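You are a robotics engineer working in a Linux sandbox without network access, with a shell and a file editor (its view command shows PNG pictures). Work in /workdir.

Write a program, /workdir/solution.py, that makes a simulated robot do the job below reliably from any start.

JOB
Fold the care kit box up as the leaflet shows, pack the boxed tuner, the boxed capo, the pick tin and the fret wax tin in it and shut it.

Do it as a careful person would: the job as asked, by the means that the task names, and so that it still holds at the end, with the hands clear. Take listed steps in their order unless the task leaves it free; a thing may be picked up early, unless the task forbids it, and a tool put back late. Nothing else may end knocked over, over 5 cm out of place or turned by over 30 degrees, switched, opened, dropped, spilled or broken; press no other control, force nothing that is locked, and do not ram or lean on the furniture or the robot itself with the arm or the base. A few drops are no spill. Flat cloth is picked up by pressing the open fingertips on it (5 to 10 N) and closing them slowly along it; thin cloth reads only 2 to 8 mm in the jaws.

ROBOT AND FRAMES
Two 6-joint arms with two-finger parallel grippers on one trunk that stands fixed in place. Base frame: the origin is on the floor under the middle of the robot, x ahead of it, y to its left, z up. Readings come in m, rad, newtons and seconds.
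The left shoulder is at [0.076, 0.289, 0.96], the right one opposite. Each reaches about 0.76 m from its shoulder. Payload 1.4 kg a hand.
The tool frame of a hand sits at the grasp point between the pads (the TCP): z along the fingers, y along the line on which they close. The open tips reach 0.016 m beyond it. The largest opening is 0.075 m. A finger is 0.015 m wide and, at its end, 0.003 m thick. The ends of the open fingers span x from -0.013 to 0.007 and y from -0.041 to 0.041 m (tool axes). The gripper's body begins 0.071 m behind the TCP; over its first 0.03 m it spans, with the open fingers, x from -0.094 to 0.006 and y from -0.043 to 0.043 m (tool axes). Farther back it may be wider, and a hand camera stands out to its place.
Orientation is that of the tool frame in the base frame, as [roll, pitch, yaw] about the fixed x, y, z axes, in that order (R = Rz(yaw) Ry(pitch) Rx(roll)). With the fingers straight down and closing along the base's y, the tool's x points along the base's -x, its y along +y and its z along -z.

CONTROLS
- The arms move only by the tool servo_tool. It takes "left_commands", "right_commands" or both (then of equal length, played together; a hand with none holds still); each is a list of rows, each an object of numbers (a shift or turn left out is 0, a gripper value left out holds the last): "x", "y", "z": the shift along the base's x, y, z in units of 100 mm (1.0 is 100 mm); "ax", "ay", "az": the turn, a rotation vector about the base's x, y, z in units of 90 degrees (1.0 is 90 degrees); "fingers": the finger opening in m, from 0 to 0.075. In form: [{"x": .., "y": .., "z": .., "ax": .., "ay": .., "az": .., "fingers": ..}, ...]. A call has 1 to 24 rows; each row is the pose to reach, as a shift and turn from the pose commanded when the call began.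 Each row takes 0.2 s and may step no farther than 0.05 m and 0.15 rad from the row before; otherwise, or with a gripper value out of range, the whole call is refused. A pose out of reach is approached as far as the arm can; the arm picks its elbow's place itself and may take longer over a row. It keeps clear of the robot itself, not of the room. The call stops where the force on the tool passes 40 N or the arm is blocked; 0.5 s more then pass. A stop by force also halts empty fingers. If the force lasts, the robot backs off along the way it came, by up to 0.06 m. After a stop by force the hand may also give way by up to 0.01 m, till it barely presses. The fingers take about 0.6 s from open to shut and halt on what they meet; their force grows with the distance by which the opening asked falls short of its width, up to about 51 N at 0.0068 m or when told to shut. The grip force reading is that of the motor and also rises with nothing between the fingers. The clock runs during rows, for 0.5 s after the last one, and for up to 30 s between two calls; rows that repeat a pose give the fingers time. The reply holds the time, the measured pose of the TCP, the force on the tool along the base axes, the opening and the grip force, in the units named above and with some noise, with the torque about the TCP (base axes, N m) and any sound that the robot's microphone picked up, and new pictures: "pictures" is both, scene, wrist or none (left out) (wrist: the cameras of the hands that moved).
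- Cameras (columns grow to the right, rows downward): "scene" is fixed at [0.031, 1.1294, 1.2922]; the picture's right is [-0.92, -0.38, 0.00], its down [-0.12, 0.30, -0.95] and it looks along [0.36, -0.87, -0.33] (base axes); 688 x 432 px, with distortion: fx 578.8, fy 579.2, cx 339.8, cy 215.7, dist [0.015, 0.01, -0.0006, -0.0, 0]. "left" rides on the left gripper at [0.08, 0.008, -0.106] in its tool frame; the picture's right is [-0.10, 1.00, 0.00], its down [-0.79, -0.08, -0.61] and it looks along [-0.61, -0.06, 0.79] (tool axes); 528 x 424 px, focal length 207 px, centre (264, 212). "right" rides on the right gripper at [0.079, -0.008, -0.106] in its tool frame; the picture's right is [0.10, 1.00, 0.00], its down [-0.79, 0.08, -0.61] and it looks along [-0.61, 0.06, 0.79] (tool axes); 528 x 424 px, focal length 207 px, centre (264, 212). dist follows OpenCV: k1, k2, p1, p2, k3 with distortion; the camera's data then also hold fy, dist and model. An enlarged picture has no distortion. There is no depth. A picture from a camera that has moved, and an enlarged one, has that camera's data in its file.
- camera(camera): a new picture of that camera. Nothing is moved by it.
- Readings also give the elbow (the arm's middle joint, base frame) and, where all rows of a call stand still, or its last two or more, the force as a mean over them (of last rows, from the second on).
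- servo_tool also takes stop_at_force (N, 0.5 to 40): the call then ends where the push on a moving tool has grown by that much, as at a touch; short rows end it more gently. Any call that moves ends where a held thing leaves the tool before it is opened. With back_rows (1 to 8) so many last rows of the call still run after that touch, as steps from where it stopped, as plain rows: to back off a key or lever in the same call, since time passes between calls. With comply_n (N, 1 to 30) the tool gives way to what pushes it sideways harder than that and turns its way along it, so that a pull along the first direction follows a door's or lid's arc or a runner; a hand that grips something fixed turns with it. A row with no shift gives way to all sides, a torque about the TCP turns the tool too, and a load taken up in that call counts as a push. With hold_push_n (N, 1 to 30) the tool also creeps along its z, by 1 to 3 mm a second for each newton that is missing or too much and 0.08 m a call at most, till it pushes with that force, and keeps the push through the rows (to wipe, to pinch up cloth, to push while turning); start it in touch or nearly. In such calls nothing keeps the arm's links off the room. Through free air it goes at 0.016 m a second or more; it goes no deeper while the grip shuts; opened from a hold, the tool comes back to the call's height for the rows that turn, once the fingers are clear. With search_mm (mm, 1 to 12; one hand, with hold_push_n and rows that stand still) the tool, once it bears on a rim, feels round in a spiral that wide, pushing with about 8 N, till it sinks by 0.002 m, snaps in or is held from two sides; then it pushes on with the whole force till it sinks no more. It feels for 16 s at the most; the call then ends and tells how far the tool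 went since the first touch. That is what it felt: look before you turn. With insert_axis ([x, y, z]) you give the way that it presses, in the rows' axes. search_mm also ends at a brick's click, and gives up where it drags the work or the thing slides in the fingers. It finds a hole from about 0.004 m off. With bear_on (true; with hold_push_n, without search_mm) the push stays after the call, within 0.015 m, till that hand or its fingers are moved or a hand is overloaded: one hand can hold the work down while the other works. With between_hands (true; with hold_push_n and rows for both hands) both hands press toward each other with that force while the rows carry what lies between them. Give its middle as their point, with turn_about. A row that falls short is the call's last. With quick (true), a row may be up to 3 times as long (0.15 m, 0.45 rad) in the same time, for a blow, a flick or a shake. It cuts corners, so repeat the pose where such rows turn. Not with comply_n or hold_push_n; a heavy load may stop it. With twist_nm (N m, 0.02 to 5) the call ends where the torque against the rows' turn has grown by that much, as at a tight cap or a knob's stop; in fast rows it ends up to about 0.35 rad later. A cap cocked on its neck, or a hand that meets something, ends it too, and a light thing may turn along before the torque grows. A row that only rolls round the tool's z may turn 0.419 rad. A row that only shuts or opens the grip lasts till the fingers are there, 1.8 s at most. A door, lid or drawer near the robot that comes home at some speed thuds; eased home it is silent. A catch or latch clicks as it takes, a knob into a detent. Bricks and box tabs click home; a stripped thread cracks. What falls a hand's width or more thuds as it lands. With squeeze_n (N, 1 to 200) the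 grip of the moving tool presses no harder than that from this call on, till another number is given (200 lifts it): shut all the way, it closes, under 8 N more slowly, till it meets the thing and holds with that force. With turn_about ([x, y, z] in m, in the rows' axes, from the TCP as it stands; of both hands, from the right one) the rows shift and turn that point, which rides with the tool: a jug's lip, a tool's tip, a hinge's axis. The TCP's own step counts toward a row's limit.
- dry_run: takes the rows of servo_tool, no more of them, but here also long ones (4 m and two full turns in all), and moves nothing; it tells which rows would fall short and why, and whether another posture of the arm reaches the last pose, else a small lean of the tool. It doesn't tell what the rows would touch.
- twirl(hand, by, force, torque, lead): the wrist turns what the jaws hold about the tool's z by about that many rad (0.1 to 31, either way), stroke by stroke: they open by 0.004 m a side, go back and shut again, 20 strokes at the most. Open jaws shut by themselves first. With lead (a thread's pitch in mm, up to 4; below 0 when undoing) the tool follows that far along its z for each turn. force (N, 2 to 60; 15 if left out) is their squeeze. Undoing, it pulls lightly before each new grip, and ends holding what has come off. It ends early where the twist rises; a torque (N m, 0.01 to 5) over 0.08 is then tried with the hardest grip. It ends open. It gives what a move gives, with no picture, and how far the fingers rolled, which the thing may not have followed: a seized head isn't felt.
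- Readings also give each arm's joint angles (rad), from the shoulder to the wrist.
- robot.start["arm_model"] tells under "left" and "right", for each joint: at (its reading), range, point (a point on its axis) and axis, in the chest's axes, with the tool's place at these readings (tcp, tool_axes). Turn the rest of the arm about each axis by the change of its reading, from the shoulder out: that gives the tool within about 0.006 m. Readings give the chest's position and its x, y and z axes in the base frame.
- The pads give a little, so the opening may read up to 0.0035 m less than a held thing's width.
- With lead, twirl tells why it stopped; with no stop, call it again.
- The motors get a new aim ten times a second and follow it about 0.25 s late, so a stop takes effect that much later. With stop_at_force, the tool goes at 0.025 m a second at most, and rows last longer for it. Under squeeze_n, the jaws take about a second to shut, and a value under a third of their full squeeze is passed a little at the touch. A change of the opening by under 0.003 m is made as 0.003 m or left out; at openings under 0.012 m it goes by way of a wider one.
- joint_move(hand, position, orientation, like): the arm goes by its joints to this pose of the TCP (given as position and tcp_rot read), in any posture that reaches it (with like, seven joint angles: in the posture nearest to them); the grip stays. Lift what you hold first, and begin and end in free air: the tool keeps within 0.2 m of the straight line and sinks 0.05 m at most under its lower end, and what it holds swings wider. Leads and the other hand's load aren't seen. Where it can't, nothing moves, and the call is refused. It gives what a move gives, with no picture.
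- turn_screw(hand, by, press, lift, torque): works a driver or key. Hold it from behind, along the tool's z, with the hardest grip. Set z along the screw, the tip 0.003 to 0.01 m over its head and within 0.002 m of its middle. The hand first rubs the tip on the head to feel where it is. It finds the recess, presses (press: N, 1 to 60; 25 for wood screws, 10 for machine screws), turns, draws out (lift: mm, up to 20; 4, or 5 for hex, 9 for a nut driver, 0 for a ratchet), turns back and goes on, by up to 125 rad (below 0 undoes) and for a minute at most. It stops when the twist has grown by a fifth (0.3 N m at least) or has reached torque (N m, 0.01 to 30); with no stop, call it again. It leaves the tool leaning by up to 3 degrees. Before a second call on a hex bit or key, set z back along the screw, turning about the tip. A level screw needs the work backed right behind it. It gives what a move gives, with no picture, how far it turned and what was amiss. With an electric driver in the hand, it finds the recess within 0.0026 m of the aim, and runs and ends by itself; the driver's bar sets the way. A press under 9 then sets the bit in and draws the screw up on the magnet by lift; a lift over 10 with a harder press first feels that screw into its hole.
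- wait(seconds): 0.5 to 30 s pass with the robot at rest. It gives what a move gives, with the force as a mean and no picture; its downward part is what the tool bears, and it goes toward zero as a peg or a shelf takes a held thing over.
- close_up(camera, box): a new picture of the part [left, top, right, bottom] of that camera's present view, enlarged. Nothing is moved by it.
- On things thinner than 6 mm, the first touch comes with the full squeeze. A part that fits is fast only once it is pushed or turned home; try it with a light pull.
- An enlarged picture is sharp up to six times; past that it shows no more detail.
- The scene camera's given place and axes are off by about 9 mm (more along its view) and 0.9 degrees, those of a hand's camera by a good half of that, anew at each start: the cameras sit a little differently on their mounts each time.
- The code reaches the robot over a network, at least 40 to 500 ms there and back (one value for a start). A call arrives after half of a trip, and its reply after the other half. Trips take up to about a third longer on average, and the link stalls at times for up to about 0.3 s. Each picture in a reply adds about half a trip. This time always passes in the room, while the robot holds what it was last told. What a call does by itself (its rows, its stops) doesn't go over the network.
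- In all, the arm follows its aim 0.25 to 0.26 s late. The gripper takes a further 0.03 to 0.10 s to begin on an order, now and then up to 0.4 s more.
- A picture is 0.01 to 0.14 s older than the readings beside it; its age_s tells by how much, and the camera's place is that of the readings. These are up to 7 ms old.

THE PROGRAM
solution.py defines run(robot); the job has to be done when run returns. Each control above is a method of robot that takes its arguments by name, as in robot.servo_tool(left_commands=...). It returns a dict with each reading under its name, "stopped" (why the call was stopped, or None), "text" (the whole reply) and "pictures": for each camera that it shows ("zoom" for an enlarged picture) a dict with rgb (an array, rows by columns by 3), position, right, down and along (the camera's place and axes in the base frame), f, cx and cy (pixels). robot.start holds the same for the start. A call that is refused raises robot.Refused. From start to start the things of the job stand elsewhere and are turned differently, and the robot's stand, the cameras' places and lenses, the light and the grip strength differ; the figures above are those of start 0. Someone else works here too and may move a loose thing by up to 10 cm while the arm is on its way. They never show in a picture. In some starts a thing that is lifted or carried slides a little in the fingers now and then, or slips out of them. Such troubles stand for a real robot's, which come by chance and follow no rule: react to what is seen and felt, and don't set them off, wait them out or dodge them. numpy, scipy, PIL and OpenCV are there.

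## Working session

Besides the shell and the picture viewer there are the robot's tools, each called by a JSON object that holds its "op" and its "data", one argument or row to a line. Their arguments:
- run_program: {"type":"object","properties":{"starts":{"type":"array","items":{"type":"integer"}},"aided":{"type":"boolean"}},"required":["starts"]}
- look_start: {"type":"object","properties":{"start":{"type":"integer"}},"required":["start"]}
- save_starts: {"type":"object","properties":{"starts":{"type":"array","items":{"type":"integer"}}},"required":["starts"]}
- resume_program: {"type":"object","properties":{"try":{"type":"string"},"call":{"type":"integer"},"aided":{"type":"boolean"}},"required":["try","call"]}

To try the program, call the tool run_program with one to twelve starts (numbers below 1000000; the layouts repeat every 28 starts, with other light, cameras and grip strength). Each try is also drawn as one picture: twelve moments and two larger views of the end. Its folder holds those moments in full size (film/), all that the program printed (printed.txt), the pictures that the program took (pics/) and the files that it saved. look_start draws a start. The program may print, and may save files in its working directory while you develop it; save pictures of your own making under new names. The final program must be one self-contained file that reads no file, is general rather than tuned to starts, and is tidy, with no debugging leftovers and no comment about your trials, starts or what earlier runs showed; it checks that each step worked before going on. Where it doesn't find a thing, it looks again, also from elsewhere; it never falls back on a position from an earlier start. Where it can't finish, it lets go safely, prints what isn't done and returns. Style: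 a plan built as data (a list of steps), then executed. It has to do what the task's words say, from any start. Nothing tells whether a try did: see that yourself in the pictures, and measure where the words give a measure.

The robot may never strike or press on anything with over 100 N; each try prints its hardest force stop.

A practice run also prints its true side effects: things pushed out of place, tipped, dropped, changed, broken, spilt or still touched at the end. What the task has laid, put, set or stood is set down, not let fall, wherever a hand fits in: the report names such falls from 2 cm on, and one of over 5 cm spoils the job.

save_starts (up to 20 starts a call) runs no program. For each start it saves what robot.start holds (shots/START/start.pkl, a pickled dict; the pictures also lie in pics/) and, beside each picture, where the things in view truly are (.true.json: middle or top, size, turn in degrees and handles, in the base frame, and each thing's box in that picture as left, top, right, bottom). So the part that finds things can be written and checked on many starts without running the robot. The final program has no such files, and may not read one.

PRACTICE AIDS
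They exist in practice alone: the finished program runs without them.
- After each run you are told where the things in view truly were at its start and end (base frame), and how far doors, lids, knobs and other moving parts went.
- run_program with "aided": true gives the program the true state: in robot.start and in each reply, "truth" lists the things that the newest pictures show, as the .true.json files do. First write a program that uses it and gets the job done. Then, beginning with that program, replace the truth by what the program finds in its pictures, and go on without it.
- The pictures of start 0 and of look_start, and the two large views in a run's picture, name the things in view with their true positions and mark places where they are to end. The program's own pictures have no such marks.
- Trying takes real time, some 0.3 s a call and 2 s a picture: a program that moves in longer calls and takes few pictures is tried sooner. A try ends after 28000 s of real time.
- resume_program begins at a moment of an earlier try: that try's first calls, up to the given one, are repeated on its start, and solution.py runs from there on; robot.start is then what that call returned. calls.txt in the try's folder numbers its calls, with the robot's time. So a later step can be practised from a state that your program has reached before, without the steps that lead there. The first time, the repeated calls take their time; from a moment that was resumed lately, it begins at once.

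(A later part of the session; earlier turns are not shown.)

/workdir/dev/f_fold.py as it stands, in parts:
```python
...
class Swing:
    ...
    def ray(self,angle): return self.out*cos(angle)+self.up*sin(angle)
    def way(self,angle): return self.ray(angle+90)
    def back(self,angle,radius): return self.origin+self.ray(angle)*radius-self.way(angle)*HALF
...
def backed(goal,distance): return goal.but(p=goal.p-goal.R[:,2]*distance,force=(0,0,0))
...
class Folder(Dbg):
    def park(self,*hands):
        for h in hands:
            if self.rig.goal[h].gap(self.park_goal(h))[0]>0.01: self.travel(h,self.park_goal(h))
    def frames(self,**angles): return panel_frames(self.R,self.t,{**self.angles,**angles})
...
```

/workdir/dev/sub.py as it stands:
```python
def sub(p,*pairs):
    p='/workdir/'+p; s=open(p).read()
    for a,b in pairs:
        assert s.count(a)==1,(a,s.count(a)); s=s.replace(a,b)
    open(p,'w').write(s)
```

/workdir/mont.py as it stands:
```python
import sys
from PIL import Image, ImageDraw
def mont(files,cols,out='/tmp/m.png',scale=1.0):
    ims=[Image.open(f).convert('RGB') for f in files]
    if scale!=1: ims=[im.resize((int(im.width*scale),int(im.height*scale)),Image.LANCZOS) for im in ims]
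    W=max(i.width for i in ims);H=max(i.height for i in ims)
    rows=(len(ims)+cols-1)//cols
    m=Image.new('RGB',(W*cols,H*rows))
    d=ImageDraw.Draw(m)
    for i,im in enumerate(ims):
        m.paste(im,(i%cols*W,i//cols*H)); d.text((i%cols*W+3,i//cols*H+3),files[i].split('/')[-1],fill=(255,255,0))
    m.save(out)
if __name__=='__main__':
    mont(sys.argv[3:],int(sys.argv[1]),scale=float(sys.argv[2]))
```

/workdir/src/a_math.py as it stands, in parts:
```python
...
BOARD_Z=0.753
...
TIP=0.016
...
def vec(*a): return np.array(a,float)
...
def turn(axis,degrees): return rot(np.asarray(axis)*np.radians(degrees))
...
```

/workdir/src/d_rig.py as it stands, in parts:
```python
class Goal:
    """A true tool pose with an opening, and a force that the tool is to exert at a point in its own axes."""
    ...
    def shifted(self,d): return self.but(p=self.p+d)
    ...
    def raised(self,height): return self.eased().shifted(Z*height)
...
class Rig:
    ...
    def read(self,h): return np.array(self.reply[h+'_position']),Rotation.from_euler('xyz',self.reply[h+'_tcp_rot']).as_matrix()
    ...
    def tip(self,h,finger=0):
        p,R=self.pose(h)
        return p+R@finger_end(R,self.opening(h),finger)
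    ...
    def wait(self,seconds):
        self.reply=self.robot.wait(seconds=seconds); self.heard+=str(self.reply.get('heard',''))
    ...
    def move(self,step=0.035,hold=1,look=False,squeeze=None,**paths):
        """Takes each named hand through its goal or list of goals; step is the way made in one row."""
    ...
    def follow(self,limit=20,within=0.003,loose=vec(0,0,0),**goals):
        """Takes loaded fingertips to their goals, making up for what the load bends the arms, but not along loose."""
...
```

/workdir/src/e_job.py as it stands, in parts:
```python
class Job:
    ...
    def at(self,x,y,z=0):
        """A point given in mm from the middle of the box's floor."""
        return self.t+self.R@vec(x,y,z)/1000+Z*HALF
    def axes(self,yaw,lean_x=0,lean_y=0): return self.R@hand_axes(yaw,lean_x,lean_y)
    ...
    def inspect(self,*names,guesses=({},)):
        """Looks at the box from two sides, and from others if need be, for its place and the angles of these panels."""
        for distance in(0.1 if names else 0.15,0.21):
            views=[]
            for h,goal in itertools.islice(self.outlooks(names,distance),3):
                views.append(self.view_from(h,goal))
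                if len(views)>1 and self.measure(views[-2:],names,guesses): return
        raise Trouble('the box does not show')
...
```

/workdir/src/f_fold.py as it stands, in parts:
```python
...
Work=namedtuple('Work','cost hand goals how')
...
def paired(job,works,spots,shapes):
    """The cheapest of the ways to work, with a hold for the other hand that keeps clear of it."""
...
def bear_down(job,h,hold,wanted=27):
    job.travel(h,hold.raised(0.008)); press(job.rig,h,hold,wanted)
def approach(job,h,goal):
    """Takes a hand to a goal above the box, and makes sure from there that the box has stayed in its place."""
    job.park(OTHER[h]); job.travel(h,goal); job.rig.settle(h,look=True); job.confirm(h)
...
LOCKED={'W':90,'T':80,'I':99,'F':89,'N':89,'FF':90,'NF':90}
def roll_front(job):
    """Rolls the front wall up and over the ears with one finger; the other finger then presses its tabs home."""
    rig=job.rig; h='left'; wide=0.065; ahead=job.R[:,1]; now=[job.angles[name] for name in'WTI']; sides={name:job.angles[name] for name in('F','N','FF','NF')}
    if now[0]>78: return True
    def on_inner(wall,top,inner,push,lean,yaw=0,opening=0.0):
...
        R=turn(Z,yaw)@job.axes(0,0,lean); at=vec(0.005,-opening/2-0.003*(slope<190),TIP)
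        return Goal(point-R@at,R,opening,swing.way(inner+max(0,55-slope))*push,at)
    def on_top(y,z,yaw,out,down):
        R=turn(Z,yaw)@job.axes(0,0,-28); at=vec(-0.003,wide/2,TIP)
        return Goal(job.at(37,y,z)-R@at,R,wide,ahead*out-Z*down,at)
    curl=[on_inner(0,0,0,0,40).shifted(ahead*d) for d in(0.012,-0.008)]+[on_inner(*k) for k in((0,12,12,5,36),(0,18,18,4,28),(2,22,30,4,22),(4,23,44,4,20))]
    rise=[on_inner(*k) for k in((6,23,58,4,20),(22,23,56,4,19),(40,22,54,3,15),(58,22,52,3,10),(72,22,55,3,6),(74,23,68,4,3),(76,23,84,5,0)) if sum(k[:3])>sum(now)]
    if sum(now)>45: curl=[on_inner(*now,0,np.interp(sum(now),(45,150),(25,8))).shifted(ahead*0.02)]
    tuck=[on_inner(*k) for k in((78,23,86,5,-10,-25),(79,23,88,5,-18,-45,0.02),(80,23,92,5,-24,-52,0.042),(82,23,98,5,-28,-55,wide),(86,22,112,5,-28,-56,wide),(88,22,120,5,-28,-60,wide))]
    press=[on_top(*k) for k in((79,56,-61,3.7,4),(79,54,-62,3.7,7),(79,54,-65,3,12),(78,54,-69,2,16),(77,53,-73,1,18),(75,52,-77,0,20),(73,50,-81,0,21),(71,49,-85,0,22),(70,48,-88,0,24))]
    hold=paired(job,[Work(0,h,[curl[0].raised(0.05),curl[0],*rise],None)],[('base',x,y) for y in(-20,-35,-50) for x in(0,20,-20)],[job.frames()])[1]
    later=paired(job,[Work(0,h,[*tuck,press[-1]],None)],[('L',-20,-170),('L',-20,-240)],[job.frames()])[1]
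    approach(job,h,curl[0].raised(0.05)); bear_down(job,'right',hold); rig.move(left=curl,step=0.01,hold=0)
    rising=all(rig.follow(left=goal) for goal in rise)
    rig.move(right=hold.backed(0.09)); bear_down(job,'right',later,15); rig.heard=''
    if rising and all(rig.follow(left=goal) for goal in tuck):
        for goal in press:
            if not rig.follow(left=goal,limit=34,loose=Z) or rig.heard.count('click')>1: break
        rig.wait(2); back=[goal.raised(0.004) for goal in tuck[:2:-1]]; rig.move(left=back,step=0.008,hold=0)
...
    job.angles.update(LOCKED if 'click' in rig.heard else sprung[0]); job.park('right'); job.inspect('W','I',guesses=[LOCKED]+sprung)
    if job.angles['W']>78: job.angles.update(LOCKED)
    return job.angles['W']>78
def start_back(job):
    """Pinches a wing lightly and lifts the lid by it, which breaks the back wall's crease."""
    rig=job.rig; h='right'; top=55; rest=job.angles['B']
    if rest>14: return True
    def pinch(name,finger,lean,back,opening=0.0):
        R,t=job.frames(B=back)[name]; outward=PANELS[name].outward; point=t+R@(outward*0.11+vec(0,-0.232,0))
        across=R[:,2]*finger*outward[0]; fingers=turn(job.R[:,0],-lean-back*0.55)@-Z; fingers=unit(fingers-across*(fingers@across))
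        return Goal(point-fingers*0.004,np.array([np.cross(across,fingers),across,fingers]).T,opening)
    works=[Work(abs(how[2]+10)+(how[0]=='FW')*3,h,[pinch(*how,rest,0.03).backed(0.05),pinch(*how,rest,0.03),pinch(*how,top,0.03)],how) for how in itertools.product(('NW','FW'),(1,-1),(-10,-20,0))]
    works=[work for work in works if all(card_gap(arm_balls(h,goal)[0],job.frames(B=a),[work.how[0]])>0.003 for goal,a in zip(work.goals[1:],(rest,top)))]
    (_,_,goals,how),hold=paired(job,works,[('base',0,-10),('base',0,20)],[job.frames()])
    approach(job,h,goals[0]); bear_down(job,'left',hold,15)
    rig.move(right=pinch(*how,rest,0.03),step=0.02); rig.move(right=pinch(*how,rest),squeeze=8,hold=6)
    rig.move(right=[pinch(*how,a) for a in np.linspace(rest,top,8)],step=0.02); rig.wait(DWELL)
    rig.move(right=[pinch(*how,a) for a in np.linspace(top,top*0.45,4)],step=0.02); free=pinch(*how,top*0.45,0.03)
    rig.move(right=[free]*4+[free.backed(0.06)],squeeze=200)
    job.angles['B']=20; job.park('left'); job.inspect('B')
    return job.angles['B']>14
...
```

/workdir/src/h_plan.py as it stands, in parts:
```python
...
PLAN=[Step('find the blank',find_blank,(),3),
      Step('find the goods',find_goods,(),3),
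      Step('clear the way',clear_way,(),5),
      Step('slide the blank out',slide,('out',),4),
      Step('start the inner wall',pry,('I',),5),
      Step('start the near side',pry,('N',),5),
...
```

{"op": "resume_program", "data": {
  "try": "081_start3",
  "call": 296,
  "aided": true
}}

```text
start 3: the program ran to its end; ended at 1000 s after 88 calls; force stops 0; side effects: none; picture: runs/084_start3/film.png
truly, at the start (base frame, m): care kit box middle [0.392, 0.229, 0.754], turned 166.0 degrees; boxed tuner middle [0.483, 0.494, 0.764], turned -18.0 degrees; care kit box inside top [0.392, 0.227, 0.756], turned 166.0 degrees; boxed capo middle [0.207, 0.461, 0.762], turned 57.0 degrees; pick tin middle [0.43, -0.187, 0.761], turned -108.0 degrees; fret wax tin middle [0.479, -0.267, 0.762], turned 76.0 degrees; care kit box right front ear middle [0.31, 0.355, 0.754], turned to -0.0 degrees (shut 90.0, open 0.0); care kit box right side middle [0.285, 0.256, 0.754], turned to -0.0 degrees (shut 90.0, open 0.0); care kit box front wall middle [0.417, 0.326, 0.754], turned to -0.0 degrees (shut 90.0, open 0.0); care kit box wall top middle [0.424, 0.353, 0.754], turned to 0.0 degrees (shut 90.0, open 0.0); care kit box right back ear middle [0.26, 0.159, 0.754], turned to 0.0 degrees (shut 90.0, open 0.0); care kit box inner wall middle [0.43, 0.379, 0.754], turned to 0.0 degrees (shut 90.0, open 0.0); care kit box back wall middle [0.367, 0.131, 0.754], turned to -0.0 degrees (shut 90.0, open 0.0); packing board middle [0.359, 0.115, 0.746], turned -89.0 degrees; care kit box left front ear middle [0.524, 0.301, 0.754], turned to -0.0 degrees (shut 90.0, open 0.0); care kit box left side middle [0.499, 0.201, 0.754], turned to -0.0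 degrees (shut 90.0, open 0.0)
truly, at the end (base frame, m): care kit box middle [0.376, 0.065, 0.755], turned 179.0 degrees; boxed tuner middle [0.483, 0.494, 0.764], turned -18.0 degrees; care kit box inside top [0.376, 0.064, 0.756], turned 179.0 degrees; boxed capo middle [0.208, 0.462, 0.762], turned 57.0 degrees; pick tin middle [0.435, -0.336, 0.748], turned -124.0 degrees; fret wax tin middle [0.354, -0.333, 0.749], turned 76.0 degrees; care kit box lid flap middle [0.369, -0.222, 0.755], turned to 0.1 degrees (shut 90.0, open 0.0); teal t-shirt middle [0.558, -0.531, 0.772], its own corners (two of the hem, then the upper outer ends) [[0.479, -0.535, 0.741], [0.551, -0.527, 0.741], [0.607, -0.629, 0.741], [0.503, -0.454, 0.741]], the middle of its top edge [0.642, -0.553, 0.745], 20% lying open; care kit box wall top middle [0.377, 0.139, 0.803], turned to 80.3 degrees (shut 90.0, open 0.0); care kit box front wall middle [0.378, 0.142, 0.779], turned to 89.5 degrees (shut 90.0, open 0.0); care kit box inner wall middle [0.377, 0.135, 0.78], turned to 98.7 degrees (shut 90.0, open 0.0); care kit box lid middle [0.371, -0.131, 0.754], turned to 0.0 degrees (shut 90.0, open 0.0); care kit box right lid wing middle [0.271, -0.132, 0.755], turned to 0.3 degrees (shut 90.0, open 0.0); packing board middle [0.359, 0.115, 0.746], turned -89.0 degrees; care kit box left lid wing middle [0.472, -0.136, 0.755], turned to 0.2 degrees (shut 90.0, open 0.0); care kit box right side middle [0.289, 0.067, 0.779], turned to 88.9 degrees (shut 90.0, open 0.0)
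truly, parts that move: care kit box right front ear turns from 90 (shut) to 0 (open) degrees: -0 at the start, -0 to 90 on the way, 89.6 at the end; care kit box right side turns from 90 (shut) to 0 (open) degrees: -0 at the start, -0 to 88.9 on the way, 88.9 at the end; care kit box front wall turns from 90 (shut) to 0 (open) degrees: -0 at the start, -0 to 90.6 on the way, 89.5 at the end; care kit box wall top turns from 90 (shut) to 0 (open) degrees: 0 at the start, 0 to 81.7 on the way, 80.3 at the end; care kit box right back ear turns from 90 (shut) to 0 (open) degrees: 0 at the start, 0 to 85.9 on the way, 85.8 at the end; care kit box inner wall turns from 90 (shut) to 0 (open) degrees: 0 at the start, 0 to 136.3 on the way, 98.7 at the end; care kit box back wall turns from 90 (shut) to 0 (open) degrees: -0 at the start, -2.1 to 0.1 on the way, -0.1 at the end; care kit box left front ear turns from 90 (shut) to 0 (open) degrees: -0 at the start, -0 to 90 on the way, 89.6 at the end
steps 17 calls 380 100s []
```

{"op": "resume_program", "data": {
  "try": "081_start6",
  "call": 414,
  "aided": true
}}

```text
start 6: the program ran to its end; ended at 1324 s after 125 calls; force stops 0; side effects: none; picture: runs/085_start6/film.png
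truly, at the start (base frame, m): care kit box middle [0.482, 0.173, 0.754], turned -180.0 degrees; boxed tuner middle [0.607, 0.393, 0.764], turned 104.0 degrees; care kit box inside top [0.482, 0.171, 0.756], turned -180.0 degrees; boxed capo middle [0.357, 0.394, 0.762], turned 31.0 degrees; pick tin middle [0.365, -0.225, 0.761], turned -85.0 degrees; fret wax tin middle [0.614, -0.212, 0.762], turned -57.0 degrees; care kit box right lid wing middle [0.384, -0.027, 0.754], turned to 0.0 degrees (shut 90.0, open 0.0); care kit box right back ear middle [0.373, 0.072, 0.754], turned to 0.0 degrees (shut 90.0, open 0.0); care kit box right front ear middle [0.371, 0.274, 0.754], turned to -0.0 degrees (shut 90.0, open 0.0); care kit box right side middle [0.372, 0.172, 0.754], turned to 0.0 degrees (shut 90.0, open 0.0); care kit box lid middle [0.484, -0.024, 0.754], turned to 0.0 degrees (shut 90.0, open 0.0); care kit box lid flap middle [0.485, -0.115, 0.754], turned to 0.0 degrees (shut 90.0, open 0.0); care kit box back wall middle [0.483, 0.072, 0.754], turned to -0.0 degrees (shut 90.0, open 0.0); care kit box front wall middle [0.482, 0.273, 0.754], turned to -0.0 degrees (shut 90.0, open 0.0); care kit box wall top middle [0.481, 0.301, 0.754], turned to -0.0 degrees (shut 90.0, open 0.0); care kit box inner wall middle [0.481, 0.328, 0.754], turned to 0.0 degrees (shut 90.0, open 0.0)
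truly, at the end (base frame, m): care kit box middle [0.41, 0.053, 0.755], turned 178.0 degrees; boxed tuner middle [0.476, 0.464, 0.764], turned -150.0 degrees; care kit box inside top [0.41, 0.051, 0.756], turned 178.0 degrees; boxed capo middle [0.356, 0.469, 0.762], turned 30.0 degrees; pick tin middle [0.435, -0.328, 0.748], turned -100.0 degrees; fret wax tin middle [0.357, -0.327, 0.749], turned -72.0 degrees; care kit box lid flap middle [0.4, -0.234, 0.755], turned to 0.2 degrees (shut 90.0, open 0.0); care kit box right lid wing middle [0.322, -0.144, 0.773], turned to 93.0 degrees (shut 90.0, open 0.0); care kit box lid middle [0.403, -0.143, 0.754], turned to 0.0 degrees (shut 90.0, open 0.0); care kit box wall top middle [0.413, 0.126, 0.803], turned to 80.0 degrees (shut 90.0, open 0.0); care kit box front wall middle [0.413, 0.13, 0.779], turned to 89.5 degrees (shut 90.0, open 0.0); care kit box left lid wing middle [0.484, -0.149, 0.773], turned to 93.6 degrees (shut 90.0, open 0.0); care kit box inner wall middle [0.412, 0.122, 0.78], turned to 99.0 degrees (shut 90.0, open 0.0); teal t-shirt middle [0.658, -0.53, 0.772], its own corners (two of the hem, then the upper outer ends) [[0.579, -0.535, 0.741], [0.651, -0.526, 0.741], [0.708, -0.629, 0.741], [0.603, -0.454, 0.741]], the middle of its top edge [0.742, -0.553, 0.745], 20% lying open; packing board middle [0.483, 0.126, 0.746], turned -90.0 degrees; care kit box right side middle [0.323, 0.056, 0.779], turned to 88.7 degrees (shut 90.0, open 0.0)
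truly, parts that move: care kit box right lid wing turns from 90 (shut) to 0 (open) degrees: 0 at the start, 0 to 156.7 on the way, 93 at the end; care kit box right back ear turns from 90 (shut) to 0 (open) degrees: 0 at the start, -0.4 to 143.2 on the way, 84 at the end; care kit box right front ear turns from 90 (shut) to 0 (open) degrees: -0 at the start, -1.3 to 139.6 on the way, 89.6 at the end; care kit box right side turns from 90 (shut) to 0 (open) degrees: 0 at the start, 0 to 134.2 on the way, 88.7 at the end; care kit box lid turns from 90 (shut) to 0 (open) degrees: 0 at the start, -0.2 to 1.4 on the way, 0 at the end; care kit box lid flap turns from 90 (shut) to 0 (open) degrees: 0 at the start, 0 to 0.3 on the way, 0.2 at the end; care kit box back wall turns from 90 (shut) to 0 (open) degrees: -0 at the start, -1.8 to 0.3 on the way, -0 at the end; care kit box front wall turns from 90 (shut) to 0 (open) degrees: -0 at the start, -0.5 to 90.6 on the way, 89.5 at the end
steps 23 calls 535 161s []
```

```bash
cd /workdir && ./lg 084; ./sm 085
```

```text
== 084_start3
16 roll the front wall over call 296 0s
   f 309 l True W=13 T=10 I=57 N=80 F=80 NF=85 FF=83 want [-20. 133.  40.] is [-23. 132.  42.] [-1.  3. -2.] [372.  62.] 180.0
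   f 312 l True W=23 T=10 I=58 N=80 F=80 NF=85 FF=83 want [-20. 121.  54.] is [-18. 122.  54.] [ 0.  3. -3.] [372.  62.] 180.0
   f 314 l True W=40 T=11 I=58 N=80 F=80 NF=85 FF=83 want [-20. 103.  66.] is [-18. 104.  66.] [ 3.  2. -0.] [372.  62.] 180.0
   f 319 l True W=58 T=10 I=62 N=80 F=80 NF=85 FF=83 want [-20.  81.  72.] is [-16.  81.  72.] [-1.  4.  5.] [373.  62.] -180.0
   f 324 l True W=71 T=11 I=67 N=80 F=80 NF=85 FF=85 want [-20.  62.  70.] is [-21.  63.  69.] [4. 1. 2.] [373.  63.] -180.0
   f 326 l True W=75 T=11 I=76 N=80 F=80 NF=86 FF=86 want [-20.  56.  62.] is [-22.  57.  63.] [-1.  2.  5.] [373.  63.] -180.0
   f 329 l True W=77 T=11 I=94 N=81 F=80 NF=87 FF=88 want [-20.  53.  52.] is [-21.  54.  53.] [ 3. -1.  9.] [373.  63.] -180.0
   f 338 l True W=78 T=10 I=101 N=84 F=80 NF=88 FF=88 want [-20.  51.  50.] is [-22.  53.  49.] [-1. -1.  4.] [372.  62.] 180.0
   f 343 l True W=82 T=9 I=104 N=84 F=80 NF=88 FF=88 want [-20.  50.  48.] is [-22.  49.  46.] [-2. -1.  2.] [372.  62.] 180.0
   f 346 l True W=83 T=8 I=106 N=84 F=80 NF=88 FF=88 want [-20.  50.  46.] is [-18.  50.  46.] [ 0. -6.  4.] [372.  62.] 180.0
   f 348 l True W=85 T=9 I=110 N=84 F=80 NF=89 FF=89 want [-20.  50.  41.] is [-19.  49.  43.] [-0. -7.  6.] [372.  62.] 180.0
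   f 350 l True W=87 T=9 I=122 N=84 F=80 NF=89 FF=89 want [-20.  51.  33.] is [-19.  51.  35.] [-3. -5.  5.] [372.  62.] 180.0
   f 355 l True W=90 T=9 I=134 N=84 F=80 NF=90 FF=90 want [-20.  53.  28.] is [-13.  54.  30.] [ 4. -4.  0.] [372.  62.] 180.0
   f 360 l True W=90 T=13 I=136 N=84 F=80 NF=90 FF=90 want [37. 79. 56.] is [34. 77. 52.] [-5. -8. 13.] [372.  63.] 180.0
   f 362 l True W=90 T=15 I=136 N=84 F=80 NF=90 FF=90 want [37. 79. 54.] is [38. 79. 52.] [ -6. -10.  18.] [375.  65.] 179.0
   f 364 l True W=90 T=20 I=135 N=84 F=80 NF=90 FF=90 want [37. 79. 54.] is [37. 78. 50.] [-6. -9. 19.] [375.  65.] 179.0
   f 366 l True W=91 T=28 I=133 N=84 F=80 NF=90 FF=90 want [37. 78. 54.] is [37. 77. 49.] [-6. -9. 22.] [375.  66.] 179.0
   f 368 l True W=91 T=36 I=130 N=84 F=80 NF=90 FF=90 want [37. 77. 53.] is [37. 76. 49.] [-8. -7. 25.] [375.  66.] 179.0
   f 370 l True W=90 T=73 I=107 N=84 F=80 NF=90 FF=90 want [37. 75. 52.] is [38. 74. 46.] [-9. -5. 24.] [375.  66.] 179.0
  >> 371 heard click, click
   f 372 l True W=90 T=81 I=99 N=84 F=80 NF=90 FF=90 want [37. 73. 50.] is [38. 73. 45.] [-6. -6. 25.] [376.  66.] 179.0
  380 measure True [3, 3, 0] W=92/90 I=101/99 [379.0, 74.0, -0.0] 
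== 085_start6 |17: . |18: NW=20/22 |19: NW=95/93 |20: . |21: [1,-5,0]FW=23/25!@507 |22: FW=95/94
```

```bash
cd /workdir && sed -n '/ 363 measure/,/ 426 measure/p' runs/081_start3/log.txt | grep -E '#f|stopped|confirm| 37[01] ' | cut -c1-150; python3 - <<'E'
import glob
print(sorted(glob.glob('/workdir/runs/081_start3/fit_*'))[-6:])
E
python3 mont.py 2 0.8 runs/081_start3/fit_363.jpg runs/081_start3/fit_426.jpg
```

```text
  365 confirm [1.1, -0.5, -0.5] [6, -1, -1]
    # 370 servo l6 [353, 171, 827] F[0, 0, 1] o0  
    # 371 servo l2 [355, 126, 832] F[-4, 2, 1] o0  
    #f 372 l True want [-22.  57.  62.] is [-21.  57.  61.] [-1.  1. -0.]
    #f 375 l True want [-22.  54.  52.] is [-23.  56.  51.] [ 1. -0.  1.]
    #f 381 l True want [-22.  52.  50.] is [-22.  51.  50.] [-2.  1.  1.]
    #f 383 l True want [-22.  51.  48.] is [-23.  52.  47.] [ 4. -3. -1.]
    #f 385 l True want [-22.  51.  46.] is [-22.  51.  45.] [ 2. -2. -2.]
    #f 387 l True want [-22.  50.  41.] is [-20.  53.  42.] [ 2. -1. -1.]
    #f 390 l True want [-22.  51.  33.] is [-20.  53.  34.] [ 1. -1.  1.]
    #f 392 l True want [-22.  54.  28.] is [-22.  55.  28.] [ 3. -3. -2.]
    #f 394 l True want [35. 80. 56.] is [33. 79. 54.] [-0. -2.  1.]
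    #f 395 l True want [35. 80. 54.] is [33. 82. 52.] [-3.  1.  5.]
    #f 399 l True want [35. 80. 54.] is [32. 76. 46.] [-2.  0.  8.]
    #f 402 l True want [35. 79. 54.] is [33. 77. 44.] [-9.  1. 16.]
    #f 404 l True want [35. 78. 53.] is [36. 78. 44.] [-7. -2. 18.]
    #f 408 l True want [35. 76. 52.] is [42. 70. 44.] [ 3. -1.  4.]
    #f 412 l True want [35. 74. 50.] is [44. 64. 52.] [ 5. -1. -2.]
    #f 416 l True want [35. 72. 49.] is [13. 72. 25.] [-2. -2.  8.]
    # 418 servo l2 [343, 148, 781] F[-5, -4, 19] o65 stopped in row 2 (left hand): the force on the tool passed its limit at 40 N (the readings are fr
  TROUBLE 418 Trouble('stopped in row 2 (left hand): the force on the tool passed its limit at 40 N (the readings are from after the stop); the comman
['/workdir/runs/081_start3/fit_296.jpg', '/workdir/runs/081_start3/fit_363.jpg', '/workdir/runs/081_start3/fit_426.jpg', '/workdir/runs/081_start3/fit_480.jpg', '/workdir/runs/081_start3/fit_542.jpg', '/workdir/runs/081_start3/fit_603.jpg']
```

View /tmp/m.png

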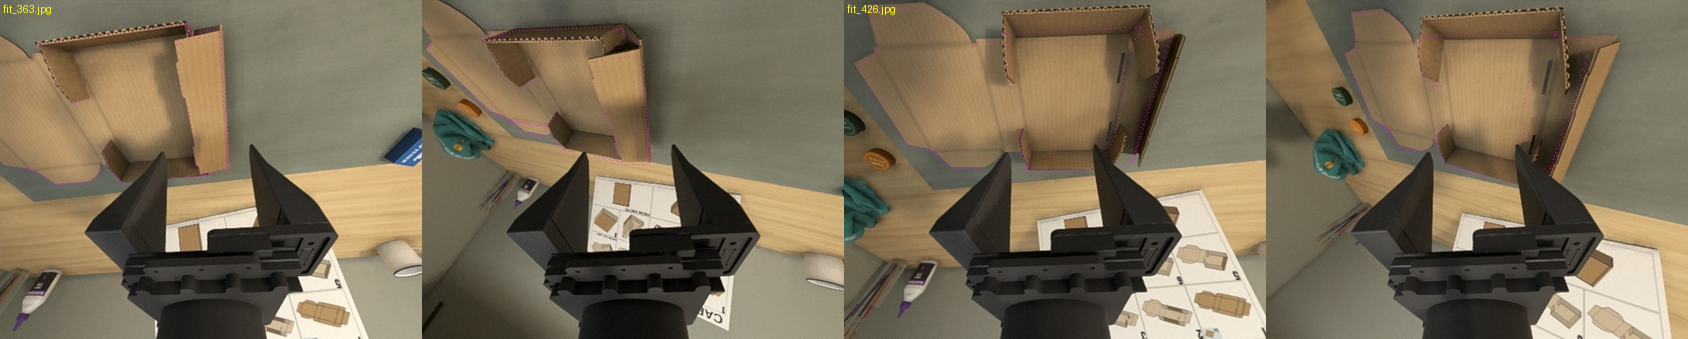

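```bash
cd /workdir && python3 - <<'E'
s=open('/workdir/src/f_fold.py').read()
a=s.index("def roll_front(job):"); b=s.index("def start_back(job):")
new='''CURL=[(0,12,12,5,36),(0,18,18,4,28),(2,22,30,4,22),(4,23,44,4,20)]
RISE=[(6,23,58,4,20),(22,23,56,4,19),(40,22,54,3,15),(58,22,52,3,10),(72,22,55,3,6),(74,23,68,4,3),(76,23,84,5,0)]
TUCK=[(78,23,86,5,-10,-25),(79,23,88,5,-18,-45,0.02),(80,23,92,5,-24,-52,0.042),(82,23,98,5,-28,-55,0.065),(86,22,112,5,-28,-56,0.065),(88,22,120,5,-28,-60,0.065)]
LOCK=[(79,56,-61,3.7,4),(79,54,-62,3.7,7),(79,54,-65,3,12),(78,54,-69,2,16),(77,53,-73,1,19),(76,52,-77,0,22),(74,50,-81,0,25),(73,49,-85,0,29),(72,48,-88,0,34),(72,48,-88,0,39),(72,48,-88,0,44)]
def roll_front(job):
    """Rolls the front wall up and over the ears with one finger; the other finger then presses its tabs home."""
    rig=job.rig; h='left'; ahead=job.R[:,1]; now=[job.angles[name] for name in'WTI']; sides={name:job.angles[name] for name in('F','N','FF','NF')}
    if now[0]>78: return True
    def on_inner(wall,top,inner,push,lean,yaw=0,opening=0.0):
        """The leading finger on the inner wall's back at these angles."""
        swing=job.swing('I',-20,W=wall,T=top,I=inner); slope=wall+top+inner
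        point=swing.back(inner,0.0454)-swing.ray(inner+max(0,72-slope))*0.012; point[2]=max(point[2],BOARD_Z+0.007)
        R=turn(Z,yaw)@job.axes(0,0,lean); at=vec(0.005,-opening/2-0.003*(slope<190),TIP)
        return Goal(point-R@at,R,opening,swing.way(inner+max(0,55-slope))*push,at)
    def on_top(y,z,yaw,out,down):
        """The other finger on the wall's top."""
        R=turn(Z,yaw)@job.axes(0,0,-28); at=vec(-0.003,0.0325,TIP)
        return Goal(job.at(37,y,z)-R@at,R,0.065,ahead*out-Z*down,at)
    def strokes():
        curl=[on_inner(0,0,0,0,40).shifted(ahead*d) for d in(0.014,-0.008)]+[on_inner(*key) for key in CURL]
        if sum(now)>50: curl=[on_inner(*now,0,15).shifted(-job.swing('I',0).way(now[2])*d) for d in(0.02,0)]
        rise=[on_inner(*np.maximum(key[:3],now),*key[3:]) for key in RISE if key[0]>now[0]]
        return curl,rise,[on_inner(*key) for key in TUCK],[on_top(*key) for key in LOCK]
    curl,rise,tuck,lock=strokes()
    hold=paired(job,[Work(0,h,[curl[0].raised(0.05),curl[0],*rise],None)],[('base',x,y) for y in(-20,-35,-50) for x in(0,20,-20)],[job.frames()])[1]
    later=paired(job,[Work(0,h,[*tuck,lock[-1]],None)],[('L',-20,-170),('L',-20,-240)],[job.frames()])[1]
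    approach(job,h,curl[0].raised(0.05)); curl,rise,tuck,lock=strokes(); bear_down(job,'right',hold); rig.move(left=curl,step=0.01,hold=0)
    rising=all(rig.follow(left=goal) for goal in rise)
    rig.move(right=hold.backed(0.09)); bear_down(job,'right',later,20); rig.heard=''
    if rising and all(rig.follow(left=goal) for goal in tuck):
        for goal in lock:
            if not rig.follow(left=goal,limit=32,loose=Z) or rig.heard.count('click')>1 or rig.tip(h,1)[2]<job.t[2]+0.041: break
        rig.wait(2); rig.move(left=[goal.raised(0.004) for goal in tuck[:2:-1]],step=0.008,hold=0)
    rig.move(left=rig.goal[h].raised(0.07),step=0.02); sprung=[dict(zip('WTI',angles),**sides) for angles in((52,32,78),(20,32,78),(25,15,45))]
    job.angles.update(LOCKED if 'click' in rig.heard else sprung[0]); job.park('right'); job.inspect('W','I',guesses=[LOCKED]+sprung)
    if job.angles['W']>78: job.angles.update(LOCKED)
    return job.angles['W']>78
'''
open('/workdir/src/f_fold.py','w').write(s[:a]+new+s[b:])
E
cat >> dev/dbg.py <<'E'
def first_try(k,**patch):
    step=PLAN[k]; keep={n:globals()[n] for n in patch}; globals().update(patch)
    def action(*a):
        try: return step.action(*a)
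        finally: globals().update(keep)
    PLAN[k]=step._replace(action=action)
E
./mk "CHEAT=False" 081_start3 "16:STOP=17;FWATCH='W T I N F NF FF';first_try(16,LOCK=LOCK[:2])" 
```

```text
resume 081_start3 call 296
```

{"op": "resume_program", "data": {
  "try": "081_start3",
  "call": 296,
  "aided": true
}}

```text
start 3: the program ran to its end; ended at 1249 s after 225 calls; force stops 0; side effects: none; picture: runs/086_start3/film.png
truly, at the start (base frame, m): care kit box middle [0.392, 0.229, 0.754], turned 166.0 degrees; boxed tuner middle [0.483, 0.494, 0.764], turned -18.0 degrees; care kit box inside top [0.392, 0.227, 0.756], turned 166.0 degrees; boxed capo middle [0.207, 0.461, 0.762], turned 57.0 degrees; pick tin middle [0.43, -0.187, 0.761], turned -108.0 degrees; fret wax tin middle [0.479, -0.267, 0.762], turned 76.0 degrees; care kit box right front ear middle [0.31, 0.355, 0.754], turned to -0.0 degrees (shut 90.0, open 0.0); care kit box right side middle [0.285, 0.256, 0.754], turned to -0.0 degrees (shut 90.0, open 0.0); care kit box front wall middle [0.417, 0.326, 0.754], turned to -0.0 degrees (shut 90.0, open 0.0); care kit box wall top middle [0.424, 0.353, 0.754], turned to 0.0 degrees (shut 90.0, open 0.0); care kit box right back ear middle [0.26, 0.159, 0.754], turned to 0.0 degrees (shut 90.0, open 0.0); care kit box inner wall middle [0.43, 0.379, 0.754], turned to 0.0 degrees (shut 90.0, open 0.0); care kit box back wall middle [0.367, 0.131, 0.754], turned to -0.0 degrees (shut 90.0, open 0.0); packing board middle [0.359, 0.115, 0.746], turned -89.0 degrees; care kit box left front ear middle [0.524, 0.301, 0.754], turned to -0.0 degrees (shut 90.0, open 0.0); care kit box left side middle [0.499, 0.201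, 0.754], turned to -0.0 degrees (shut 90.0, open 0.0)
truly, at the end (base frame, m): care kit box middle [0.381, 0.071, 0.755], turned 178.0 degrees; boxed tuner middle [0.483, 0.495, 0.764], turned -18.0 degrees; care kit box inside top [0.381, 0.069, 0.756], turned 178.0 degrees; boxed capo middle [0.208, 0.462, 0.762], turned 57.0 degrees; pick tin middle [0.435, -0.336, 0.748], turned -124.0 degrees; fret wax tin middle [0.354, -0.333, 0.749], turned 76.0 degrees; care kit box inner wall middle [0.385, 0.172, 0.815], turned to 73.3 degrees (shut 90.0, open 0.0); care kit box wall top middle [0.385, 0.182, 0.792], turned to 1.0 degrees (shut 90.0, open 0.0); care kit box lid flap middle [0.369, -0.216, 0.755], turned to 0.1 degrees (shut 90.0, open 0.0); teal t-shirt middle [0.558, -0.531, 0.772], its own corners (two of the hem, then the upper outer ends) [[0.479, -0.535, 0.741], [0.551, -0.527, 0.741], [0.607, -0.629, 0.741], [0.503, -0.454, 0.741]], the middle of its top edge [0.642, -0.553, 0.745], 20% lying open; care kit box front wall middle [0.385, 0.164, 0.772], turned to 47.4 degrees (shut 90.0, open 0.0); care kit box right front ear middle [0.322, 0.149, 0.783], turned to 85.4 degrees (shut 90.0, open 0.0); care kit box left front ear middle [0.446, 0.145, 0.783], turned to 83.6 degrees (shut 90.0, open 0.0); care kit box lid middle [0.373, -0.125, 0.754], turned to 0.0 degrees (shut 90.0, open 0.0); packing board middle [0.359, 0.116, 0.746], turned -89.0 degrees; care kit box right lid wing middle [0.272, -0.124, 0.755], turned to 0.3 degrees (shut 90.0, open 0.0)
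truly, parts that move: care kit box right front ear turns from 90 (shut) to 0 (open) degrees: -0 at the start, -0 to 92.2 on the way, 85.4 at the end; care kit box right side turns from 90 (shut) to 0 (open) degrees: -0 at the start, -0 to 87.5 on the way, 79.9 at the end; care kit box front wall turns from 90 (shut) to 0 (open) degrees: -0 at the start, -0 to 83.9 on the way, 47.4 at the end; care kit box wall top turns from 90 (shut) to 0 (open) degrees: 0 at the start, 0 to 12 on the way, 1 at the end; care kit box right back ear turns from 90 (shut) to 0 (open) degrees: 0 at the start, 0 to 85.9 on the way, 81.5 at the end; care kit box inner wall turns from 90 (shut) to 0 (open) degrees: 0 at the start, 0 to 124.5 on the way, 73.3 at the end; care kit box back wall turns from 90 (shut) to 0 (open) degrees: -0 at the start, -0.3 to 0.1 on the way, -0.1 at the end; care kit box left front ear turns from 90 (shut) to 0 (open) degrees: -0 at the start, -0 to 94.6 on the way, 83.6 at the end
FAILED 16 roll the front wall over
steps 16 calls 516 247s ['roll the front wall over x5']
```

```bash
cd /workdir && ./lg 086 | sed -n '15,$p'
```

```text
  345 measure True [4, 1, 0] W=43/46 T=17/1 I=57/69 [377.0, 69.0, 1.0] WRONG
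   f 355 l True W=61 T=2 I=77 N=80 F=80 NF=85 FF=84 want [-20.  80.  70.] is [-19.  78.  70.] [-0.  1.  2.] [374.  64.] 180.0
   f 357 l True W=69 T=3 I=81 N=80 F=80 NF=85 FF=84 want [-20.  62.  69.] is [-20.  64.  68.] [-4.  2.  1.] [374.  64.] 180.0
   f 359 l True W=71 T=4 I=91 N=80 F=80 NF=85 FF=85 want [-20.  57.  62.] is [-20.  59.  61.] [-4.  2.  1.] [374.  65.] 180.0
   f 361 l True W=76 T=5 I=99 N=81 F=80 NF=88 FF=91 want [-20.  54.  52.] is [-20.  54.  54.] [-1.  0.  8.] [374.  65.] 180.0
   f 367 l True W=75 T=5 I=105 N=84 F=80 NF=87 FF=90 want [-20.  52.  50.] is [-21.  52.  50.] [-0.  2.  6.] [373.  63.] 179.0
   f 371 l True W=78 T=6 I=109 N=86 F=80 NF=88 FF=88 want [-20.  51.  48.] is [-22.  50.  46.] [-0. -0.  1.] [373.  63.] 179.0
   f 375 l True W=78 T=7 I=110 N=86 F=80 NF=88 FF=88 want [-20.  51.  46.] is [-22.  51.  45.] [ 0. -6.  3.] [373.  63.] 179.0
   f 377 l True W=80 T=7 I=114 N=86 F=80 NF=89 FF=89 want [-20.  50.  41.] is [-22.  50.  41.] [-2. -7.  6.] [374.  63.] 179.0
   f 380 l True W=82 T=7 I=121 N=86 F=80 NF=89 FF=89 want [-20.  51.  33.] is [-21.  51.  35.] [-5. -8. 12.] [374.  63.] 179.0
   f 382 l False W=84 T=6 I=124 N=86 F=80 NF=89 FF=89 want [-20.  53.  28.] is [-21.  51.  33.] [ -9. -12.  20.] [374.  64.] 179.0
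  388 measure True [5, 1, 0] W=44/47 T=27/1 I=56/73 [380.0, 72.0, -0.0] WRONG
   f 398 l True W=60 T=2 I=82 N=80 F=80 NF=85 FF=84 want [-20.  78.  69.] is [-20.  76.  69.] [-5.  2.  1.] [378.  68.] 179.0
   f 400 l True W=67 T=3 I=87 N=80 F=80 NF=85 FF=84 want [-20.  61.  67.] is [-20.  63.  66.] [-4.  2.  1.] [378.  68.] 179.0
   f 402 l True W=69 T=4 I=97 N=80 F=80 NF=85 FF=84 want [-20.  56.  60.] is [-20.  59.  59.] [-5.  3.  2.] [378.  68.] 179.0
   f 404 l True W=75 T=4 I=104 N=83 F=80 NF=88 FF=91 want [-20.  53.  50.] is [-19.  54.  52.] [-1.  1.  7.] [378.  68.] 179.0
   f 411 l True W=75 T=5 I=107 N=85 F=80 NF=89 FF=90 want [-20.  52.  50.] is [-21.  52.  49.] [-1.  0.  6.] [377.  67.] 178.0
   f 414 l True W=77 T=5 I=110 N=86 F=80 NF=88 FF=88 want [-20.  51.  48.] is [-22.  50.  46.] [ 3. -4.  2.] [377.  67.] 178.0
   f 418 l True W=76 T=5 I=111 N=87 F=80 NF=88 FF=88 want [-20.  51.  46.] is [-19.  53.  47.] [-3. -0.  3.] [377.  67.] 178.0
   f 420 l True W=78 T=6 I=114 N=87 F=80 NF=88 FF=88 want [-20.  50.  41.] is [-20.  52.  42.] [ 0. -6.  5.] [377.  67.] 178.0
   f 424 l False W=81 T=6 I=120 N=87 F=80 NF=89 FF=89 want [-20.  51.  33.] is [-19.  52.  37.] [-8. -7. 22.] [378.  67.] 178.0
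  430 measure True [4, 2, 1] W=44/47 T=26/1 I=56/73 [383.0, 75.0, -1.0] WRONG
   f 440 l True W=61 T=2 I=80 N=80 F=80 NF=85 FF=84 want [-20.  78.  69.] is [-20.  77.  69.] [-4.  1.  1.] [380.  69.] 178.0
   f 442 l True W=68 T=3 I=85 N=80 F=80 NF=85 FF=84 want [-20.  61.  67.] is [-19.  63.  67.] [-4.  4.  1.] [380.  69.] 178.0
   f 444 l True W=69 T=4 I=96 N=80 F=80 NF=85 FF=84 want [-20.  56.  60.] is [-19.  59.  60.] [-4.  3.  2.] [380.  69.] 178.0
   f 446 l True W=76 T=5 I=104 N=83 F=80 NF=90 FF=92 want [-20.  53.  50.] is [-19.  52.  51.] [ 4. -2.  8.] [380.  69.] 178.0
   f 452 l True W=74 T=5 I=108 N=85 F=80 NF=87 FF=89 want [-20.  52.  50.] is [-21.  52.  49.] [-2.  1.  7.] [379.  68.] 178.0
   f 456 l True W=75 T=5 I=110 N=86 F=80 NF=88 FF=88 want [-20.  51.  48.] is [-22.  50.  47.] [ 2. -5.  0.] [379.  68.] 178.0
   f 459 l True W=76 T=6 I=111 N=87 F=80 NF=88 FF=88 want [-20.  51.  46.] is [-21.  51.  46.] [ 1. -4.  2.] [379.  68.] 178.0
   f 461 l True W=78 T=6 I=114 N=87 F=80 NF=88 FF=88 want [-20.  50.  41.] is [-21.  52.  43.] [-0. -6.  6.] [379.  68.] 178.0
   f 464 l False W=80 T=6 I=119 N=87 F=80 NF=89 FF=89 want [-20.  51.  33.] is [-21.  52.  38.] [-9. -8. 21.] [379.  68.] 178.0
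  471 measure True [4, 1, 0] W=43/47 T=29/1 I=51/73 [384.0, 75.0, -1.0] WRONG
   f 482 l True W=61 T=2 I=80 N=80 F=80 NF=85 FF=84 want [-20.  78.  69.] is [-20.  76.  70.] [-3.  0.  0.] [381.  71.] 178.0
   f 484 l True W=68 T=3 I=86 N=80 F=80 NF=85 FF=84 want [-20.  60.  66.] is [-19.  62.  66.] [-4.  3.  0.] [381.  71.] 178.0
   f 487 l True W=69 T=4 I=98 N=80 F=80 NF=85 FF=85 want [-20.  56.  58.] is [-20.  58.  57.] [0. 2. 0.] [381.  71.] 178.0
   f 491 l True W=75 T=5 I=111 N=86 F=80 NF=88 FF=90 want [-20.  53.  48.] is [-19.  53.  47.] [-2.  1.  8.] [381.  71.] 178.0
   f 498 l True W=73 T=6 I=109 N=86 F=80 NF=88 FF=88 want [-20.  52.  50.] is [-22.  52.  48.] [ 4. -4.  4.] [380.  71.] 178.0
   f 500 l True W=75 T=5 I=110 N=86 F=80 NF=88 FF=88 want [-20.  51.  48.] is [-22.  50.  47.] [ 3. -4.  1.] [380.  71.] 178.0
   f 504 l True W=75 T=5 I=112 N=87 F=80 NF=88 FF=88 want [-20.  51.  46.] is [-21.  51.  46.] [-1. -4.  1.] [380.  71.] 178.0
   f 506 l True W=77 T=6 I=114 N=87 F=80 NF=88 FF=88 want [-20.  50.  41.] is [-20.  52.  43.] [-0. -6.  6.] [380.  71.] 178.0
   f 509 l False W=79 T=6 I=118 N=87 F=80 NF=89 FF=89 want [-20.  51.  33.] is [-20.  52.  38.] [-10.  -8.  22.] [381.  71.] 178.0
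  516 measure True [4, 0, 0] W=43/47 T=29/1 I=55/73 [385.0, 77.0, -2.0] WRONG
```

```bash
cd /workdir && ./lg 086 | sed -n '6,14p'; grep confirm runs/086_start3/log.txt runs/084_start3/log.txt; python3 mont.py 4 0.75 runs/086_start3/x_{367,375,377,382}.jpg runs/084_start3/x_{338,346,348,355}.jpg
```

```text
   f 313 l True W=61 T=8 I=57 N=80 F=80 NF=85 FF=83 want [-20.  82.  72.] is [-19.  81.  74.] [-4.  3.  4.] [373.  62.] 180.0
   f 315 l True W=72 T=11 I=64 N=80 F=80 NF=85 FF=85 want [-20.  63.  70.] is [-18.  63.  70.] [-4.  3.  3.] [373.  62.] -180.0
   f 317 l True W=74 T=12 I=80 N=80 F=80 NF=86 FF=86 want [-20.  57.  62.] is [-18.  57.  61.] [-3.  3.  4.] [373.  62.] -180.0
   f 319 l True W=77 T=12 I=92 N=81 F=80 NF=87 FF=90 want [-20.  54.  52.] is [-18.  54.  54.] [ 2.  0. 11.] [373.  63.] -180.0
   f 325 l True W=78 T=11 I=101 N=84 F=80 NF=88 FF=89 want [-20.  52.  50.] is [-20.  52.  48.] [-3.  1.  7.] [372.  62.] 180.0
   f 329 l True W=78 T=9 I=106 N=85 F=80 NF=88 FF=88 want [-20.  51.  48.] is [-22.  49.  47.] [ 1. -5.  1.] [372.  62.] 180.0
   f 334 l True W=76 T=8 I=107 N=86 F=80 NF=88 FF=88 want [-20.  51.  46.] is [-19.  54.  48.] [-5. -0.  4.] [372.  62.] 180.0
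   f 336 l True W=79 T=8 I=113 N=86 F=80 NF=89 FF=89 want [-20.  50.  41.] is [-19.  52.  43.] [-1. -6.  7.] [372.  62.] 180.0
   f 339 l False W=81 T=8 I=120 N=86 F=80 NF=89 FF=89 want [-20.  51.  33.] is [-19.  52.  38.] [-5. -9. 20.] [372.  62.] 180.0
runs/086_start3/log.txt:  299 confirm [-1.2, -0.2, -0.6] [3, 2, 0]
runs/086_start3/log.txt:  347 confirm [-1.4, -0.2, 0.1] [3, 1, 0]
runs/086_start3/log.txt:  390 confirm [-1.6, -0.2, -0.1] [3, 1, 0]
runs/086_start3/log.txt:  432 confirm [-2.2, -0.9, -0.4] [2, 1, 1]
runs/086_start3/log.txt:  474 confirm [-0.6, 0.6, 0.2] [4, 1, 1]
runs/084_start3/log.txt:  299 confirm [-0.8, 0.4, -0.4] [3, 3, 0]
```

View /tmp/m.png

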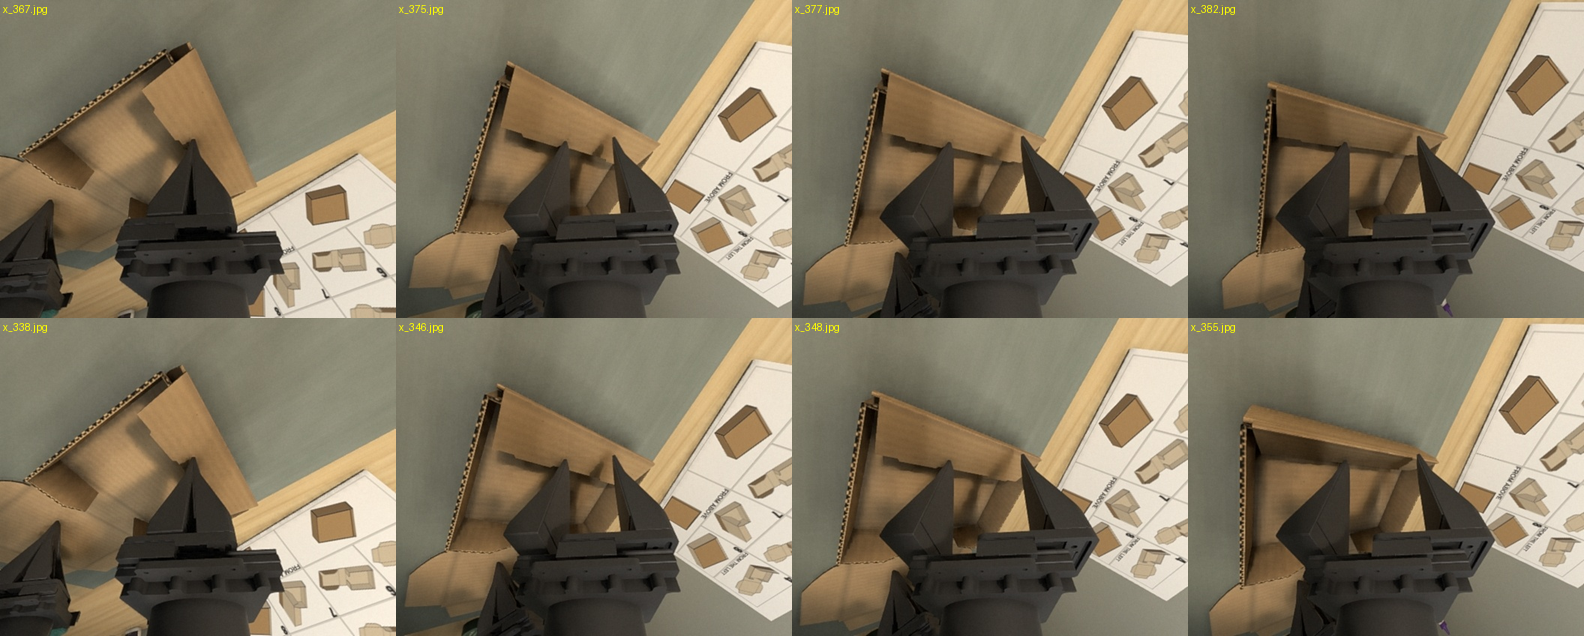

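```bash
cd /workdir && python3 - <<'E'
exec(open('/workdir/dev/sub.py').read())
sub('src/f_fold.py',
("TUCK=[(78,23,86,5,-10,-25),(79,23,88,5,-18,-45,0.02),(80,23,92,5,-24,-52,0.042),(82,23,98,5,-28,-55,0.065),(86,22,112,5,-28,-56,0.065),(88,22,120,5,-28,-60,0.065)]",
 "TUCK=[(80,12,97,5,-10,-25),(84,12,98,5,-18,-45,0.02),(87,12,99,5,-24,-52,0.042),(90,12,103,5,-28,-55,0.065),(91,12,116,5,-28,-56,0.065),(91,12,128,5,-28,-60,0.065)]"),
("all(rig.follow(left=goal) for goal in tuck)","all(rig.follow(left=goal,limit=27) for goal in tuck)"))
E
./mk "CHEAT=False" 081_start3 "16:STOP=17;FWATCH='W T I N NF';first_try(16,LOCK=LOCK[:2])" 
```

```text
resume 081_start3 call 296
```

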